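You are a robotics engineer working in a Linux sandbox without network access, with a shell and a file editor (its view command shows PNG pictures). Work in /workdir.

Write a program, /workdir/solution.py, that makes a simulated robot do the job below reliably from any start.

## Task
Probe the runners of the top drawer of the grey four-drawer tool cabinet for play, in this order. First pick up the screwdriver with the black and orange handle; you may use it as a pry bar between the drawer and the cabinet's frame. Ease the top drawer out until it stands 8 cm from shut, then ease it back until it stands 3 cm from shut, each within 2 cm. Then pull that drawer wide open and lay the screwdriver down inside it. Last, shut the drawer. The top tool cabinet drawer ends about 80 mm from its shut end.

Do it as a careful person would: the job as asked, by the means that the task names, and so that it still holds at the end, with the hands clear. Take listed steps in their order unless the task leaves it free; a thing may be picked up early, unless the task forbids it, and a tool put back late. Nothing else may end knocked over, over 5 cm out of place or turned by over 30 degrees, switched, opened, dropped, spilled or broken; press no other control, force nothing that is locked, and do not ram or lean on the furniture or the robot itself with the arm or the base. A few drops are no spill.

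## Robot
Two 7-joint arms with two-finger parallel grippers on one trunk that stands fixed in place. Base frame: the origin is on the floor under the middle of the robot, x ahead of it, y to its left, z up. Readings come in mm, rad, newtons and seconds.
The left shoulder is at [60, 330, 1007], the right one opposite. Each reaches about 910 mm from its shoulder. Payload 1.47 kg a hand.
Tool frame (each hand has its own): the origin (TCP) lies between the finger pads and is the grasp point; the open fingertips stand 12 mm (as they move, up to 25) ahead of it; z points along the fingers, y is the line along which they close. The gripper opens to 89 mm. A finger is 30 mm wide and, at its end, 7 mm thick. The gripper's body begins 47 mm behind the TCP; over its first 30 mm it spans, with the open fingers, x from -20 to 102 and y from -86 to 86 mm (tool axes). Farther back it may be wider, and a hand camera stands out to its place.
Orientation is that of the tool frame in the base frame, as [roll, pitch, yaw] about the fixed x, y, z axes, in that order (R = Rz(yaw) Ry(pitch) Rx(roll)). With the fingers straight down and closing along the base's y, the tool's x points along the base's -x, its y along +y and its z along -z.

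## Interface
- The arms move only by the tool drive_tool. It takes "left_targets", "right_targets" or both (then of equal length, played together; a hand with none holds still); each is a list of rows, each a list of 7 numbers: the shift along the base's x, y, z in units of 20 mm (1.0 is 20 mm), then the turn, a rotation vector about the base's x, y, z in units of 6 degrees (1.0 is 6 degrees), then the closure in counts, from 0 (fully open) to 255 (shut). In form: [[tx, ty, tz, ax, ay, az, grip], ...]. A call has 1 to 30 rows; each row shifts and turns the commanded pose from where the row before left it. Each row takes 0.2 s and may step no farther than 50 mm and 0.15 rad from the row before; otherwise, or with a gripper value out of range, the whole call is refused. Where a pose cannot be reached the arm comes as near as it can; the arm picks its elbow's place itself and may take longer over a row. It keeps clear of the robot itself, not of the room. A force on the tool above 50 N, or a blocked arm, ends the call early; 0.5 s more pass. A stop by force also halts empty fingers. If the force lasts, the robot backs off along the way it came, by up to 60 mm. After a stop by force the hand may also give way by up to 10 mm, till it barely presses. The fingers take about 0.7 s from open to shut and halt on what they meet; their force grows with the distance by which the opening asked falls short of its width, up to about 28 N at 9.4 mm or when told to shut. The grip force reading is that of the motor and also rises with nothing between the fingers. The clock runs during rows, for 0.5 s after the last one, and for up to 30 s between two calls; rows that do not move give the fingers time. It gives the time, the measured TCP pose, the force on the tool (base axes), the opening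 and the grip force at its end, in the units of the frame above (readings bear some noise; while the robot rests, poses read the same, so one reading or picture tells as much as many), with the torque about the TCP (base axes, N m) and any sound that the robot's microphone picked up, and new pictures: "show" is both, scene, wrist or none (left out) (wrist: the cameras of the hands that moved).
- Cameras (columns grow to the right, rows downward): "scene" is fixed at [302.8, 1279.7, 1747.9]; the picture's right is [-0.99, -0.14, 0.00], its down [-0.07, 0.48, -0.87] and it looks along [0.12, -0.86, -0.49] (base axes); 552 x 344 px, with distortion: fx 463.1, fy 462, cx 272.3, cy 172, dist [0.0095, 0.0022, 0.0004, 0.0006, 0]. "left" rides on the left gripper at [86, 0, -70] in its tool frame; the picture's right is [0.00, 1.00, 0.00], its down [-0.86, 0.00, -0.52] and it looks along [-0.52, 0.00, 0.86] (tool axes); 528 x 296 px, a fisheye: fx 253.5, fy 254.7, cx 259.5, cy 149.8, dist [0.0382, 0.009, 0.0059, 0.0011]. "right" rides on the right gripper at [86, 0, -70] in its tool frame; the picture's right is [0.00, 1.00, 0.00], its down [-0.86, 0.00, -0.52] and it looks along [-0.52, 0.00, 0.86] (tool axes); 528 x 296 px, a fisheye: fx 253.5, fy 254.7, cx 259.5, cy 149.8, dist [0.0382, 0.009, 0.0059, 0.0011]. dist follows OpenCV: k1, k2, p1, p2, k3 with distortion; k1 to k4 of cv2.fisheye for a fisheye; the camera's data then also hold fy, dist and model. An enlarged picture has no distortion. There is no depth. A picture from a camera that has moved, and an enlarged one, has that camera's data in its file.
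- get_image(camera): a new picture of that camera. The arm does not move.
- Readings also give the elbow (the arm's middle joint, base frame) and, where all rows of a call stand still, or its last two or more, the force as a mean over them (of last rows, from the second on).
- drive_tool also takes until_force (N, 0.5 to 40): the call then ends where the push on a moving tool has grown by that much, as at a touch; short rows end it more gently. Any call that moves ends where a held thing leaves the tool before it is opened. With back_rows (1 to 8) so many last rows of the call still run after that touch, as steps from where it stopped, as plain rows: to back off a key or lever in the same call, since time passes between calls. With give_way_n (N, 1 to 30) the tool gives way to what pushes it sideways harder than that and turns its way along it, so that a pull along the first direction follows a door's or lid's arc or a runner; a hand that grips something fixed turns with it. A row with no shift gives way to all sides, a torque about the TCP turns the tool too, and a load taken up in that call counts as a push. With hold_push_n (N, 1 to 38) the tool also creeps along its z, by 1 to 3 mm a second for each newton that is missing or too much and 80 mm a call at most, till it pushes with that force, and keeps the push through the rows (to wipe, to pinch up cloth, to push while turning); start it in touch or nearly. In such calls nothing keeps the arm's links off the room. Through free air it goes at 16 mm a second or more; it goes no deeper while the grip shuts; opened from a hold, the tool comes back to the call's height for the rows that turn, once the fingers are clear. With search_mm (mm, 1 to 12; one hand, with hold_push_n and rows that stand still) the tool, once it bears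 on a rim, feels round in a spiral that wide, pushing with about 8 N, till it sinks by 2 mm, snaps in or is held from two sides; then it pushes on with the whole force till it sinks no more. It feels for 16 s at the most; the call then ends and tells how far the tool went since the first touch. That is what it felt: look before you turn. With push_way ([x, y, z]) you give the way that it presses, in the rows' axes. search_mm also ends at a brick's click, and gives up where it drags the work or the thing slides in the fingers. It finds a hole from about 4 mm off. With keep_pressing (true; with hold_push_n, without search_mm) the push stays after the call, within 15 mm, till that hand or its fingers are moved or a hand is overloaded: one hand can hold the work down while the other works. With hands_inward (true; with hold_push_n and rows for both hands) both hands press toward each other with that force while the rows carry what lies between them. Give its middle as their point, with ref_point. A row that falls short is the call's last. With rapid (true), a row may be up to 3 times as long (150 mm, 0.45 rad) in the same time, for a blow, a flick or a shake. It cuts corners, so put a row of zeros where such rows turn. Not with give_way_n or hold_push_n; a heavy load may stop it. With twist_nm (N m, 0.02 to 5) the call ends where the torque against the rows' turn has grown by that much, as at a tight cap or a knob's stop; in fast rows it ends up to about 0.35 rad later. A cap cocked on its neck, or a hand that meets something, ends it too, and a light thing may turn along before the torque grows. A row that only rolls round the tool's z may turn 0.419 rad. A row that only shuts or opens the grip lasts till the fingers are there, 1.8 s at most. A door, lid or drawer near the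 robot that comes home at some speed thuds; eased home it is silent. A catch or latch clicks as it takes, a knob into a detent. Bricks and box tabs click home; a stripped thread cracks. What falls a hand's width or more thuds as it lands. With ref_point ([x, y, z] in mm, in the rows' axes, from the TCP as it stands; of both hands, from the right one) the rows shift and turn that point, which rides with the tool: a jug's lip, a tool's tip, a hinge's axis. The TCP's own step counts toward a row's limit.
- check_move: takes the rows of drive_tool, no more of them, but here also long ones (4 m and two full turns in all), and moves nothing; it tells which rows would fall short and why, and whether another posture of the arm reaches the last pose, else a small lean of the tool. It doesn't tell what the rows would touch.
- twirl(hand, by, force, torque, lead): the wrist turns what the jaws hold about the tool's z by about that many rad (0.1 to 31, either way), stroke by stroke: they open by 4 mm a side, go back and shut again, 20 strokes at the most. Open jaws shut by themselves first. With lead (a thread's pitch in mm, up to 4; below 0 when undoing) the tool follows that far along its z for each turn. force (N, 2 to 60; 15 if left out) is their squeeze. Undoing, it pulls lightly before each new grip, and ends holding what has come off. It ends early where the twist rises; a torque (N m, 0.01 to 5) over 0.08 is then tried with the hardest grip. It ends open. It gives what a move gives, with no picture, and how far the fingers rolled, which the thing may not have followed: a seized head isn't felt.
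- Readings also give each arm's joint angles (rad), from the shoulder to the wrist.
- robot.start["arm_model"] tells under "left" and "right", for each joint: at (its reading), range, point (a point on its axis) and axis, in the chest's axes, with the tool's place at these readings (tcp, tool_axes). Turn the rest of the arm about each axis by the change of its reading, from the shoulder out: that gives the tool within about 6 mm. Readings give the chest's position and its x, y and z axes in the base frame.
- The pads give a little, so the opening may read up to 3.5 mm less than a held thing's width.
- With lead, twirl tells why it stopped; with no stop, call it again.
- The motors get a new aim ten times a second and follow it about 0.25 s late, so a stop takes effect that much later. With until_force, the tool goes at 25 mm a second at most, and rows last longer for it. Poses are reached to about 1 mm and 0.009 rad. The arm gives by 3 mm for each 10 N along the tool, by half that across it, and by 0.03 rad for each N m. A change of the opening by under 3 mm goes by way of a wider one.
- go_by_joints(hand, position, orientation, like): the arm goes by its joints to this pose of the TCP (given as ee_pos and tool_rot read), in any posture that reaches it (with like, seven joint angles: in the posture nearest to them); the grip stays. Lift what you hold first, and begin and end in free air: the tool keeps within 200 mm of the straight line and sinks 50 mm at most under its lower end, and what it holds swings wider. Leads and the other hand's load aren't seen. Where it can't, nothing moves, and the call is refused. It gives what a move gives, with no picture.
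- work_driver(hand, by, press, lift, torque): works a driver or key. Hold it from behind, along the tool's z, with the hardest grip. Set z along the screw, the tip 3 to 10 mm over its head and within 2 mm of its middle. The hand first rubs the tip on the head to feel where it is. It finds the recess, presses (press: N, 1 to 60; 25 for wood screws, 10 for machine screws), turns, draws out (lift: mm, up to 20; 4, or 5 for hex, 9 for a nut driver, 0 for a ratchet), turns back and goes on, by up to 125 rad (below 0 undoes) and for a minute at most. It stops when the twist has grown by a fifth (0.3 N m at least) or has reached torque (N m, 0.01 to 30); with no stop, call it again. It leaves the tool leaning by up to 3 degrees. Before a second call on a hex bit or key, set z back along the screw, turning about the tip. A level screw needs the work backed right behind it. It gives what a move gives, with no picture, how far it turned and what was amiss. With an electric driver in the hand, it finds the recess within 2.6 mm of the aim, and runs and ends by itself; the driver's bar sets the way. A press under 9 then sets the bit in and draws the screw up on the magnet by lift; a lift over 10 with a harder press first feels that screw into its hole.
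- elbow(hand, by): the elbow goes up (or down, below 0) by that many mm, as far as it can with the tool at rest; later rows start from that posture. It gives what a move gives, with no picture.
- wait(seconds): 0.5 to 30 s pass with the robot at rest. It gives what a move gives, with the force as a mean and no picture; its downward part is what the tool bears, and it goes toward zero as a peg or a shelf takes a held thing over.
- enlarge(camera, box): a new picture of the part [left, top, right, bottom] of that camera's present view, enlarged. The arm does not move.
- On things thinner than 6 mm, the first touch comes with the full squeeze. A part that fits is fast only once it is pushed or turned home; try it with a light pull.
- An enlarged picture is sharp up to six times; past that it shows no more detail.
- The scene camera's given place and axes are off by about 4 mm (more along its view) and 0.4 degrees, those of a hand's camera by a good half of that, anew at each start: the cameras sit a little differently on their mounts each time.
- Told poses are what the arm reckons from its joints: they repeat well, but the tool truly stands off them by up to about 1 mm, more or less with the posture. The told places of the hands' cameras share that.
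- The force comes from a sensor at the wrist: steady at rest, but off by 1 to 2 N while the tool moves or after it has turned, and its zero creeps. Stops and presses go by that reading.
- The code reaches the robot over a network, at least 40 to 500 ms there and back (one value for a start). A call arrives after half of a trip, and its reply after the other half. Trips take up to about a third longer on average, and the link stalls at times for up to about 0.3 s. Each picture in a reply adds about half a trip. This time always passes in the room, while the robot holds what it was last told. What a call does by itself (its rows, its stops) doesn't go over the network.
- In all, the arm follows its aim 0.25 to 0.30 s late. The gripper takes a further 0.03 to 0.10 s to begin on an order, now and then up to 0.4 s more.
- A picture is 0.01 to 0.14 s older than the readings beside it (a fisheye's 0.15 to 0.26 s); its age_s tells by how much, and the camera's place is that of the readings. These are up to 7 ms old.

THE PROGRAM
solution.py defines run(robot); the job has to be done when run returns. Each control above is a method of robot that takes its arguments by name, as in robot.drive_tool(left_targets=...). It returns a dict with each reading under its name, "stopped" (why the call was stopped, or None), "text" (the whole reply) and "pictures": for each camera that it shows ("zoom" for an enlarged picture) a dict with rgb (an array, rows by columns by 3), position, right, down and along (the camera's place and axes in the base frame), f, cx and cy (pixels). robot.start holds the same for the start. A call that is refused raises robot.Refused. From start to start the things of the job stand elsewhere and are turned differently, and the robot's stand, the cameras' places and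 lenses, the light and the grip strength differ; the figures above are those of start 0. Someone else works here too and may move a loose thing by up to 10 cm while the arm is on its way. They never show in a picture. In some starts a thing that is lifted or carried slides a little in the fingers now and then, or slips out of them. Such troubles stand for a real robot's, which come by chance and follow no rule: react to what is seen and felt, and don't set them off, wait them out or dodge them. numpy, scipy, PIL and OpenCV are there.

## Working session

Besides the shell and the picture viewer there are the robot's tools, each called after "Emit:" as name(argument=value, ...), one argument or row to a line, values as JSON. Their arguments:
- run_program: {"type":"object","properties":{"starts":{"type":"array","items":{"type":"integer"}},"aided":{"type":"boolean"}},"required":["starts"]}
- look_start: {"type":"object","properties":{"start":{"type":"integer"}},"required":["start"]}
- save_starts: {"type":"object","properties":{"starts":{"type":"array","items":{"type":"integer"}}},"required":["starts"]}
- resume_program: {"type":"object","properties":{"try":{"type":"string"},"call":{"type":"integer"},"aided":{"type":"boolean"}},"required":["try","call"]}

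Start 0 reads:
clock: 0.0
left_ee_pos: [288.4, 265.3, 1268.9]
left_tool_rot: [3.141, 0.0, -3.14]
left_wrist_force: [0.0, 0.0, 0.0]
left_ft_torque: [0.0, 0.0, 0.0]
left_gripper_width: 88.7
left_grasp_force: 0.1
left_joint angles: [1.347, -0.682, -0.442, 1.59, -0.33, 2.159, -2.332]
left_elbow: [49.0, 479.1, 1264.2]
right_ee_pos: [425.0, -495.2, 1212.0]
right_tool_rot: [3.14, 0.0, -3.141]
right_wrist_force: [0.0, 0.0, 0.0]
right_ft_torque: [0.0, 0.0, 0.0]
right_gripper_width: 88.7
right_grasp_force: 0.2
right_joint angles: [-0.913, -0.162, 0.415, 1.484, 0.068, 1.806, 2.656]
right_elbow: [77.0, -317.2, 1304.1]
chest position: [0.0, -0.0, 1006.8]
chest axes: [[1.0, 0.0, 0.0], [0.0, 1.0, 0.0], [0.0, 0.0, 1.0]]
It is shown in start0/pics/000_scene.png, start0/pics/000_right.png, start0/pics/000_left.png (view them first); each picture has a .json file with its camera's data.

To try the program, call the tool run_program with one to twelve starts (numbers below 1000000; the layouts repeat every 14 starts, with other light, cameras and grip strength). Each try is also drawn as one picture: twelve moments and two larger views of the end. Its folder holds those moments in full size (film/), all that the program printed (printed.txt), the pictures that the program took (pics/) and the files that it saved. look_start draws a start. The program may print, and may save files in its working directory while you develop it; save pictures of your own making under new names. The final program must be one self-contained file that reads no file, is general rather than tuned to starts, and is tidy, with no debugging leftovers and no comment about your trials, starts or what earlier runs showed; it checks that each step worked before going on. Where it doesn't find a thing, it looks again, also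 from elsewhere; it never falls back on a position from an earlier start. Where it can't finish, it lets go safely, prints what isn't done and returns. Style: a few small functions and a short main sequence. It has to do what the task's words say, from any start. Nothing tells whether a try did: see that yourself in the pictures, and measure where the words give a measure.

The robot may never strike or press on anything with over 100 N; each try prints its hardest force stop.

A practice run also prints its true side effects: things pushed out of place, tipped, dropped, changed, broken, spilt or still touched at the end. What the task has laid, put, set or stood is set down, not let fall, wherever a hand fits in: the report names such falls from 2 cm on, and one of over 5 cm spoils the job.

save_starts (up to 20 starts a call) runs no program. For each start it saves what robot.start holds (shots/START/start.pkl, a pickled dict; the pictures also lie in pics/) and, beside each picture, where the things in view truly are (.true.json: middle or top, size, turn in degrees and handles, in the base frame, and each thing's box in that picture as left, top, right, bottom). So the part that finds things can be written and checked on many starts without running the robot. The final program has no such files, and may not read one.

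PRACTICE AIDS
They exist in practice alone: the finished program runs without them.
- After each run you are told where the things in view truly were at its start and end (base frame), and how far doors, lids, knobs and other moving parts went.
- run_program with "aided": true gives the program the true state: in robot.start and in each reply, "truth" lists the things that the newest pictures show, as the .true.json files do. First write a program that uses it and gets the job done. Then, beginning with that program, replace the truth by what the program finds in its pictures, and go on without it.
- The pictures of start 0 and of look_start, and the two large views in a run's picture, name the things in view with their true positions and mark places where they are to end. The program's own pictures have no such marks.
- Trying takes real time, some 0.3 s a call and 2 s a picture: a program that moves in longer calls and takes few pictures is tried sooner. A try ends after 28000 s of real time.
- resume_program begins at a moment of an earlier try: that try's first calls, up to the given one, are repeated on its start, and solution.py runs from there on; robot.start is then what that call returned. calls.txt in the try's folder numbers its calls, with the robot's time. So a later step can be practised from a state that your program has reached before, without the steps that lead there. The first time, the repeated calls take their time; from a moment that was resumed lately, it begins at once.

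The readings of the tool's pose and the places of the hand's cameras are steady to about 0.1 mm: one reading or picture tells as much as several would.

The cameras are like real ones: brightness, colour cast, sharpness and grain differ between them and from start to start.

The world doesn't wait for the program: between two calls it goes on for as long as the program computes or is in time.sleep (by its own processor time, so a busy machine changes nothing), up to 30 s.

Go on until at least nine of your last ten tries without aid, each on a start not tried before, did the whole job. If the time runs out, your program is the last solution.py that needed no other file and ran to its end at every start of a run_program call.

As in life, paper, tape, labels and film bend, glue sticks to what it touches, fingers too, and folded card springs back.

```bash
cd /workdir && ls -laR . | head -50 && cat start0/pics/*.json; nproc; free -g; python3 -c "import cv2, scipy, numpy; print(cv2.__version__, scipy.__version__, numpy.__version__)"
```

```text
.:
total 16
drwxr-xr-x  4 agent agent 4096 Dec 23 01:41 .
drwxr-xr-x 22 root  root  4096 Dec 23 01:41 ..
drwxr-xr-x  2 agent agent 4096 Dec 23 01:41 pics
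drwxr-xr-x  3 agent agent 4096 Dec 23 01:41 start0

./pics:
total 8
drwxr-xr-x 2 agent agent 4096 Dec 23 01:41 .
drwxr-xr-x 4 agent agent 4096 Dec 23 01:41 ..

./start0:
total 12
drwxr-xr-x 3 agent agent 4096 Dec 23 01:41 .
drwxr-xr-x 4 agent agent 4096 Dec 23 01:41 ..
drwxr-xr-x 2 agent agent 4096 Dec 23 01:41 pics

./start0/pics:
total 704
drwxr-xr-x 2 agent agent   4096 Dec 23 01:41 .
drwxr-xr-x 3 agent agent   4096 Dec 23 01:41 ..
-rw-r--r-- 1 agent agent    265 Jan  1  1970 000_left.json
-rw-r--r-- 1 agent agent 233416 Jan  1  1970 000_left.png
-rw-r--r-- 1 agent agent    266 Jan  1  1970 000_right.json
-rw-r--r-- 1 agent agent 180893 Jan  1  1970 000_right.png
-rw-r--r-- 1 agent agent    274 Jan  1  1970 000_scene.json
-rw-r--r-- 1 agent agent 278990 Jan  1  1970 000_scene.png
{"position": [202.1, 264.7, 1338.6], "right": [-0.0026, 1.0, -0.0016], "down": [0.8559, 0.0031, 0.5171], "along": [0.5171, 0.0, -0.8559], "f": 253.5, "cx": 259.5, "cy": 149.8, "fy": 254.7, "dist": [0.0382, 0.009, 0.0059, 0.0011], "model": "fisheye", "age_s": 0.224}{"position": [338.0, -494.5, 1283.4], "right": [-0.0002, 1.0, 0.0003], "down": [0.8563, -0.0, 0.5164], "along": [0.5164, 0.0003, -0.8563], "f": 253.5, "cx": 259.5, "cy": 149.8, "fy": 254.7, "dist": [0.0382, 0.009, 0.0059, 0.0011], "model": "fisheye", "age_s": 0.205}{"position": [302.8, 1279.7, 1747.9], "right": [-0.9899, -0.1417, 0.0], "down": [-0.0694, 0.4848, -0.8718], "along": [0.1236, -0.863, -0.4898], "f": 463.1, "cx": 272.3, "cy": 172.0, "fy": 462.0, "dist": [0.0095, 0.0022, 0.0004, 0.0006, 0], "model": "radial", "age_s": 0.073}2
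               total        used        free      shared  buff/cache   available
Mem:               3           0           3           0           0           3
Swap:              0           0           0
4.12.0 1.16.1 2.3.5
```

View /workdir/start0/pics/000_scene.png

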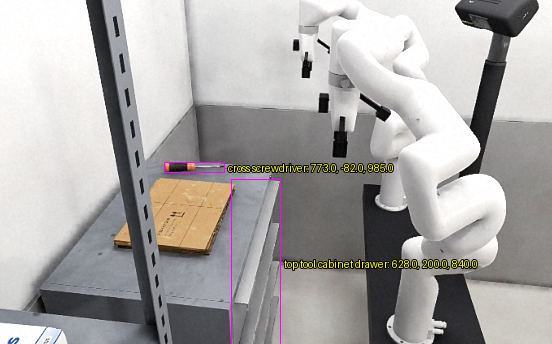

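View /workdir/start0/pics/000_right.png

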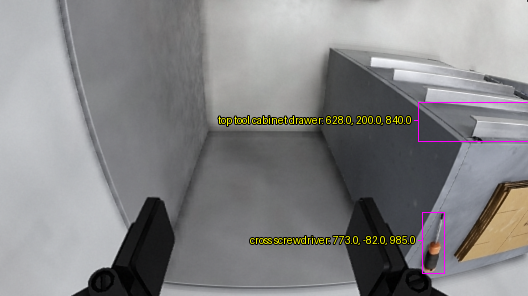

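View /workdir/start0/pics/000_left.png

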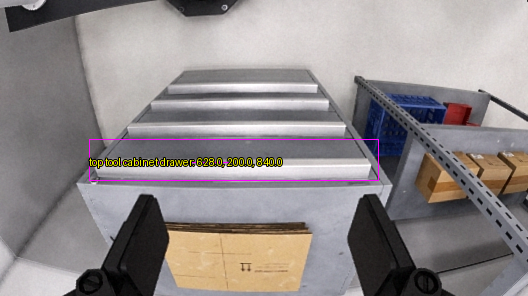

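Emit:
save_starts(
  starts=[0,1,2,3,4,5,6,7,8,9,10,11,12,13],
)

```text
shots/0: start.pkl, pics/000_scene.true.json, pics/000_right.true.json, pics/000_left.true.json
shots/1: start.pkl, pics/000_scene.true.json, pics/000_right.true.json, pics/000_left.true.json
shots/2: start.pkl, pics/000_scene.true.json, pics/000_right.true.json, pics/000_left.true.json
shots/3: start.pkl, pics/000_scene.true.json, pics/000_right.true.json, pics/000_left.true.json
shots/4: start.pkl, pics/000_scene.true.json, pics/000_right.true.json, pics/000_left.true.json
shots/5: start.pkl, pics/000_scene.true.json, pics/000_right.true.json, pics/000_left.true.json
shots/6: start.pkl, pics/000_scene.true.json, pics/000_right.true.json, pics/000_left.true.json
shots/7: start.pkl, pics/000_scene.true.json, pics/000_right.true.json, pics/000_left.true.json
shots/8: start.pkl, pics/000_scene.true.json, pics/000_right.true.json, pics/000_left.true.json
shots/9: start.pkl, pics/000_scene.true.json, pics/000_right.true.json, pics/000_left.true.json
shots/10: start.pkl, pics/000_scene.true.json, pics/000_right.true.json, pics/000_left.true.json
shots/11: start.pkl, pics/000_scene.true.json, pics/000_right.true.json, pics/000_left.true.json
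shots/12: start.pkl, pics/000_scene.true.json, pics/000_right.true.json, pics/000_left.true.json
shots/13: start.pkl, pics/000_scene.true.json, pics/000_right.true.json, pics/000_left.true.json
```

Emit:
look_start(
  start=1,
)

```text
clock: 0.0
left_ee_pos: [343.5, 187.5, 1211.6]
left_tool_rot: [-3.138, -0.002, -3.14]
left_wrist_force: [0.0, 0.0, 0.0]
left_ft_torque: [0.0, 0.0, 0.0]
left_gripper_width: 88.8
left_grasp_force: 0.0
left_joint angles: [1.326, -0.524, -0.525, 1.717, -0.262, 1.878, -2.36]
left_elbow: [60.2, 439.8, 1283.0]
right_ee_pos: [386.0, -562.2, 1156.7]
right_tool_rot: [3.142, 0.0, 3.141]
right_wrist_force: [0.0, 0.0, 0.0]
right_ft_torque: [0.0, 0.0, 0.0]
right_gripper_width: 88.8
right_grasp_force: 0.1
right_joint angles: [-0.869, -0.225, 0.209, 1.726, 0.047, 1.637, 2.478]
right_elbow: [57.8, -311.0, 1304.1]
chest position: [-0.4, 0.0, 1006.9]
chest axes: [[1.0, 0.0, 0.0], [0.0, 1.0, 0.0], [0.0, 0.0, 1.0]]
pictures: runs/002_start1/pics/000_scene.png, runs/002_start1/pics/000_right.png, runs/002_start1/pics/000_left.png
```

```bash
cd /workdir && ls shots/0 shots/0/pics; for i in 0 1; do for c in scene left right; do cat shots/$i/pics/000_$c.true.json; echo; done; done
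python3 -c "
import pickle
d=pickle.load(open('shots/0/start.pkl','rb'))
for k,v in d.items():
    if k=='pictures':
        for c,p in v.items(): print(c,{a:(b if a!='rgb' else b.shape) for a,b in p.items()})
    else: print(k,v)
"
```

```text
shots/0:
pics
start.pkl

shots/0/pics:
000_left.json
000_left.png
000_left.true.json
000_right.json
000_right.png
000_right.true.json
000_scene.json
000_scene.png
000_scene.true.json
{"time_s": 0.0, "things": [{"name": "cross screwdriver", "centre": [773.0, -82.0, 985.0], "size": [204.0, 34.0, 31.0], "yaw": -164.0, "tilt": 0, "foot_top_z": [970.0, 1001.0], "handles": [[827.0, -66.0, 985.0]], "box": [164, 162, 224, 172]}, {"name": "top tool cabinet drawer", "centre": [628.0, 200.0, 840.0], "handles": [[478.0, 200.0, 928.0]], "moves": "slides", "axis": [-1.0, 0.0, 0.0], "now": 0.0, "shut_open": [0.0, 375.0], "box": [231, 179, 280, 347]}]}
{"time_s": 0.0, "things": [{"name": "cross screwdriver", "centre": [773.0, -82.0, 985.0], "size": [204.0, 34.0, 31.0], "yaw": -164.0, "tilt": 0, "foot_top_z": [970.0, 1001.0], "handles": [[827.0, -66.0, 985.0]]}, {"name": "top tool cabinet drawer", "centre": [628.0, 200.0, 840.0], "handles": [[478.0, 200.0, 928.0]], "moves": "slides", "axis": [-1.0, 0.0, 0.0], "now": 0.0, "shut_open": [0.0, 375.0], "box": [89, 139, 378, 180]}]}
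{"time_s": 0.0, "things": [{"name": "cross screwdriver", "centre": [773.0, -82.0, 985.0], "size": [204.0, 34.0, 31.0], "yaw": -164.0, "tilt": 0, "foot_top_z": [970.0, 1001.0], "handles": [[827.0, -66.0, 985.0]], "box": [422, 212, 444, 273]}, {"name": "top tool cabinet drawer", "centre": [628.0, 200.0, 840.0], "handles": [[478.0, 200.0, 928.0]], "moves": "slides", "axis": [-1.0, 0.0, 0.0], "now": 0.0, "shut_open": [0.0, 375.0], "box": [418, 102, 570, 141]}]}
{"time_s": 0.0, "things": [{"name": "cross screwdriver", "centre": [753.0, -155.0, 985.0], "size": [204.0, 34.0, 31.0], "yaw": -34.0, "tilt": 0, "foot_top_z": [970.0, 1001.0], "handles": [[706.0, -124.0, 985.0]], "box": [185, 132, 228, 174]}, {"name": "top tool cabinet drawer", "centre": [628.0, 100.0, 840.0], "handles": [[478.0, 100.0, 928.0]], "moves": "slides", "axis": [-1.0, 0.0, 0.0], "now": 0.0, "shut_open": [0.0, 375.0], "box": [218, 169, 302, 347]}, {"name": "flat carton blank", "centre": [730.0, 108.0, 997.0], "size": [332.0, 248.0, 6.0], "yaw": -91.0, "tilt": 0, "foot_top_z": [994.0, 1000.0], "box": [76, 161, 242, 298]}]}
{"time_s": 0.0, "things": [{"name": "cross screwdriver", "centre": [753.0, -155.0, 985.0], "size": [204.0, 34.0, 31.0], "yaw": -34.0, "tilt": 0, "foot_top_z": [970.0, 1001.0], "handles": [[706.0, -124.0, 985.0]]}, {"name": "top tool cabinet drawer", "centre": [628.0, 100.0, 840.0], "handles": [[478.0, 100.0, 928.0]], "moves": "slides", "axis": [-1.0, 0.0, 0.0], "now": 0.0, "shut_open": [0.0, 375.0], "box": [59, 130, 388, 176]}, {"name": "flat carton blank", "centre": [730.0, 108.0, 997.0], "size": [332.0, 248.0, 6.0], "yaw": -91.0, "tilt": 0, "foot_top_z": [994.0, 1000.0], "box": [151, 233, 311, 302]}]}
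{"time_s": 0.0, "things": [{"name": "cross screwdriver", "centre": [753.0, -155.0, 985.0], "size": [204.0, 34.0, 31.0], "yaw": -34.0, "tilt": 0, "foot_top_z": [970.0, 1001.0], "handles": [[706.0, -124.0, 985.0]], "box": [427, 236, 485, 279]}, {"name": "top tool cabinet drawer", "centre": [628.0, 100.0, 840.0], "handles": [[478.0, 100.0, 928.0]], "moves": "slides", "axis": [-1.0, 0.0, 0.0], "now": 0.0, "shut_open": [0.0, 375.0], "box": [416, 126, 570, 175]}, {"name": "flat carton blank", "centre": [730.0, 108.0, 997.0], "size": [332.0, 248.0, 6.0], "yaw": -91.0, "tilt": 0, "foot_top_z": [994.0, 1000.0], "box": [455, 207, 567, 291]}]}
stopped None
text clock: 0.0
left_ee_pos: [288.4, 265.3, 1268.9]
left_tool_rot: [3.141, 0.0, -3.14]
left_wrist_force: [0.0, 0.0, 0.0]
left_ft_torque: [0.0, 0.0, 0.0]
left_gripper_width: 88.7
left_grasp_force: 0.1
left_joint angles: [1.347, -0.682, -0.442, 1.59, -0.33, 2.159, -2.332]
left_elbow: [49.0, 479.1, 1264.2]
right_ee_pos: [425.0, -495.2, 1212.0]
right_tool_rot: [3.14, 0.0, -3.141]
right_wrist_force: [0.0, 0.0, 0.0]
right_ft_torque: [0.0, 0.0, 0.0]
right_gripper_width: 88.7
right_grasp_force: 0.2
right_joint angles: [-0.913, -0.162, 0.415, 1.484, 0.068, 1.806, 2.656]
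right_elbow: [77.0, -317.2, 1304.1]
chest position: [0.0, -0.0, 1006.8]
chest axes: [[1.0, 0.0, 0.0], [0.0, 1.0, 0.0], [0.0, 0.0, 1.0]]
clock 0.0
left_ee_pos [288.4, 265.3, 1268.9]
left_tool_rot [3.141, 0.0, -3.14]
left_wrist_force [0.0, 0.0, 0.0]
left_ft_torque [0.0, 0.0, 0.0]
left_gripper_width 88.7
left_grasp_force 0.1
left_joint angles [1.347, -0.682, -0.442, 1.59, -0.33, 2.159, -2.332]
left_elbow [49.0, 479.1, 1264.2]
right_ee_pos [425.0, -495.2, 1212.0]
right_tool_rot [3.14, 0.0, -3.141]
right_wrist_force [0.0, 0.0, 0.0]
right_ft_torque [0.0, 0.0, 0.0]
right_gripper_width 88.7
right_grasp_force 0.2
right_joint angles [-0.913, -0.162, 0.415, 1.484, 0.068, 1.806, 2.656]
right_elbow [77.0, -317.2, 1304.1]
chest position [0.0, -0.0, 1006.8]
chest axes [[1.0, 0.0, 0.0], [0.0, 1.0, 0.0], [0.0, 0.0, 1.0]]
scene {'position': array([ 302.8, 1279.7, 1747.9]), 'right': array([-0.9899, -0.1417,  0.    ]), 'down': array([-0.0694,  0.4848, -0.8718]), 'along': array([ 0.1236, -0.863 , -0.4898]), 'f': 463.1, 'cx': 272.3, 'cy': 172.0, 'fy': 462.0, 'dist': array([0.0095, 0.0022, 0.0004, 0.0006, 0.    ]), 'model': 'radial', 'age_s': 0.073, 'rgb': (344, 552, 3)}
right {'position': array([ 338. , -494.5, 1283.4]), 'right': array([-2.e-04,  1.e+00,  3.e-04]), 'down': array([ 0.8563, -0.    ,  0.5164]), 'along': array([ 5.164e-01,  3.000e-04, -8.563e-01]), 'f': 253.5, 'cx': 259.5, 'cy': 149.8, 'fy': 254.7, 'dist': array([0.0382, 0.009 , 0.0059, 0.0011]), 'model': 'fisheye', 'age_s': 0.205, 'rgb': (296, 528, 3)}
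left {'position': array([ 202.1,  264.7, 1338.6]), 'right': array([-0.0026,  1.    , -0.0016]), 'down': array([0.8559, 0.0031, 0.5171]), 'along': array([ 0.5171,  0.    , -0.8559]), 'f': 253.5, 'cx': 259.5, 'cy': 149.8, 'fy': 254.7, 'dist': array([0.0382, 0.009 , 0.0059, 0.0011]), 'model': 'fisheye', 'age_s': 0.224, 'rgb': (296, 528, 3)}
arm_model {'left': {'at': [1.34722, -0.68277, -0.44139, 1.58947, -0.33004, 2.15984, -2.33228], 'range': [[-3.05433, 3.05433], [-2.02458, 2.05949], [-3.05433, 3.05433], [-0.05236, 3.15905], [-3.05433, 3.05433], [-1.65806, 3.10669], [-3.05433, 3.05433]], 'point': [[60.0, 330.0, 0.0], [60.0, 330.0, 0.0], [19.0, 510.3, 227.3], [49.0, 479.3, 257.3], [235.8, 320.5, 508.6], [235.8, 320.5, 508.6], [288.4, 265.5, 411.7]], 'axis': [[0.0, 0.0, -1.0], [0.9751, 0.2217, 0.0], [0.1399, -0.6153, -0.7758], [0.8082, 0.5236, -0.2696], [-0.5746, 0.6006, -0.556], [0.7227, 0.6912, -0.0002], [-0.0002, 0.0006, 1.0]], 'slides': [False, False, False, False, False, False, False], 'tcp': [288.4, 265.4, 261.9], 'tool_axes': [[-1.0, -0.0016, -0.0002], [-0.0016, 1.0, -0.0006], [0.0002, -0.0006, -1.0]]}, 'right': {'at': [-0.91193, -0.16162, 0.41486, 1.48336, 0.06772, 1.80711, 2.65604], 'range': [[-3.05433, 3.05433], [-2.02458, 2.05949], [-3.05433, 3.05433], [-0.05236, 3.15905], [-3.05433, 3.05433], [-1.65806, 3.10669], [-3.05433, 3.05433]], 'point': [[60.0, -330.0, 0.0], [60.0, -330.0, 0.0], [31.1, -292.7, 289.2], [76.9, -317.3, 296.9], [357.8, -459.9, 451.9], [357.8, -459.9, 451.9], [425.0, -495.3, 354.8]], 'axis': [[0.0, 0.0, 1.0], [0.7907, 0.6122, 0.0], [-0.0985, 0.1273, 0.987], [0.4801, 0.8748, -0.0649], [0.8597, -0.4545, 0.2329], [0.4672, 0.8842, 0.0009], [-0.0006, 0.0013, -1.0]], 'slides': [False, False, False, False, False, False, False], 'tcp': [424.9, -495.1,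 205.0], 'tool_axes': [[-1.0, 0.0006, 0.0006], [0.0006, 1.0, 0.0013], [-0.0006, 0.0013, -1.0]]}}
```

```bash
cd /workdir && mkdir -p my && cat > my/sheet.py <<'E'
import pickle,numpy as np,cv2,sys
for part,rng in enumerate([range(0,5),range(5,10),range(10,14)]):
    rows=[]
    for i in rng:
        d=pickle.load(open(f'shots/{i}/start.pkl','rb'))
        ims=[]
        for c in ['scene','left','right']:
            im=np.zeros((344,552,3),np.uint8); r=d['pictures'][c]['rgb']; im[:min(344,r.shape[0]),:min(552,r.shape[1])]=r[:344,:552]
            cv2.putText(im,f'{i} {c} {r.shape[:2]}',(5,15),0,0.5,(255,0,0),1); ims.append(im)
        rows.append(np.hstack(ims))
    cv2.imwrite(f'my/sheet{part}.png',np.vstack(rows)[...,::-1])
E
python3 my/sheet.py
```

```text
(no output)
```

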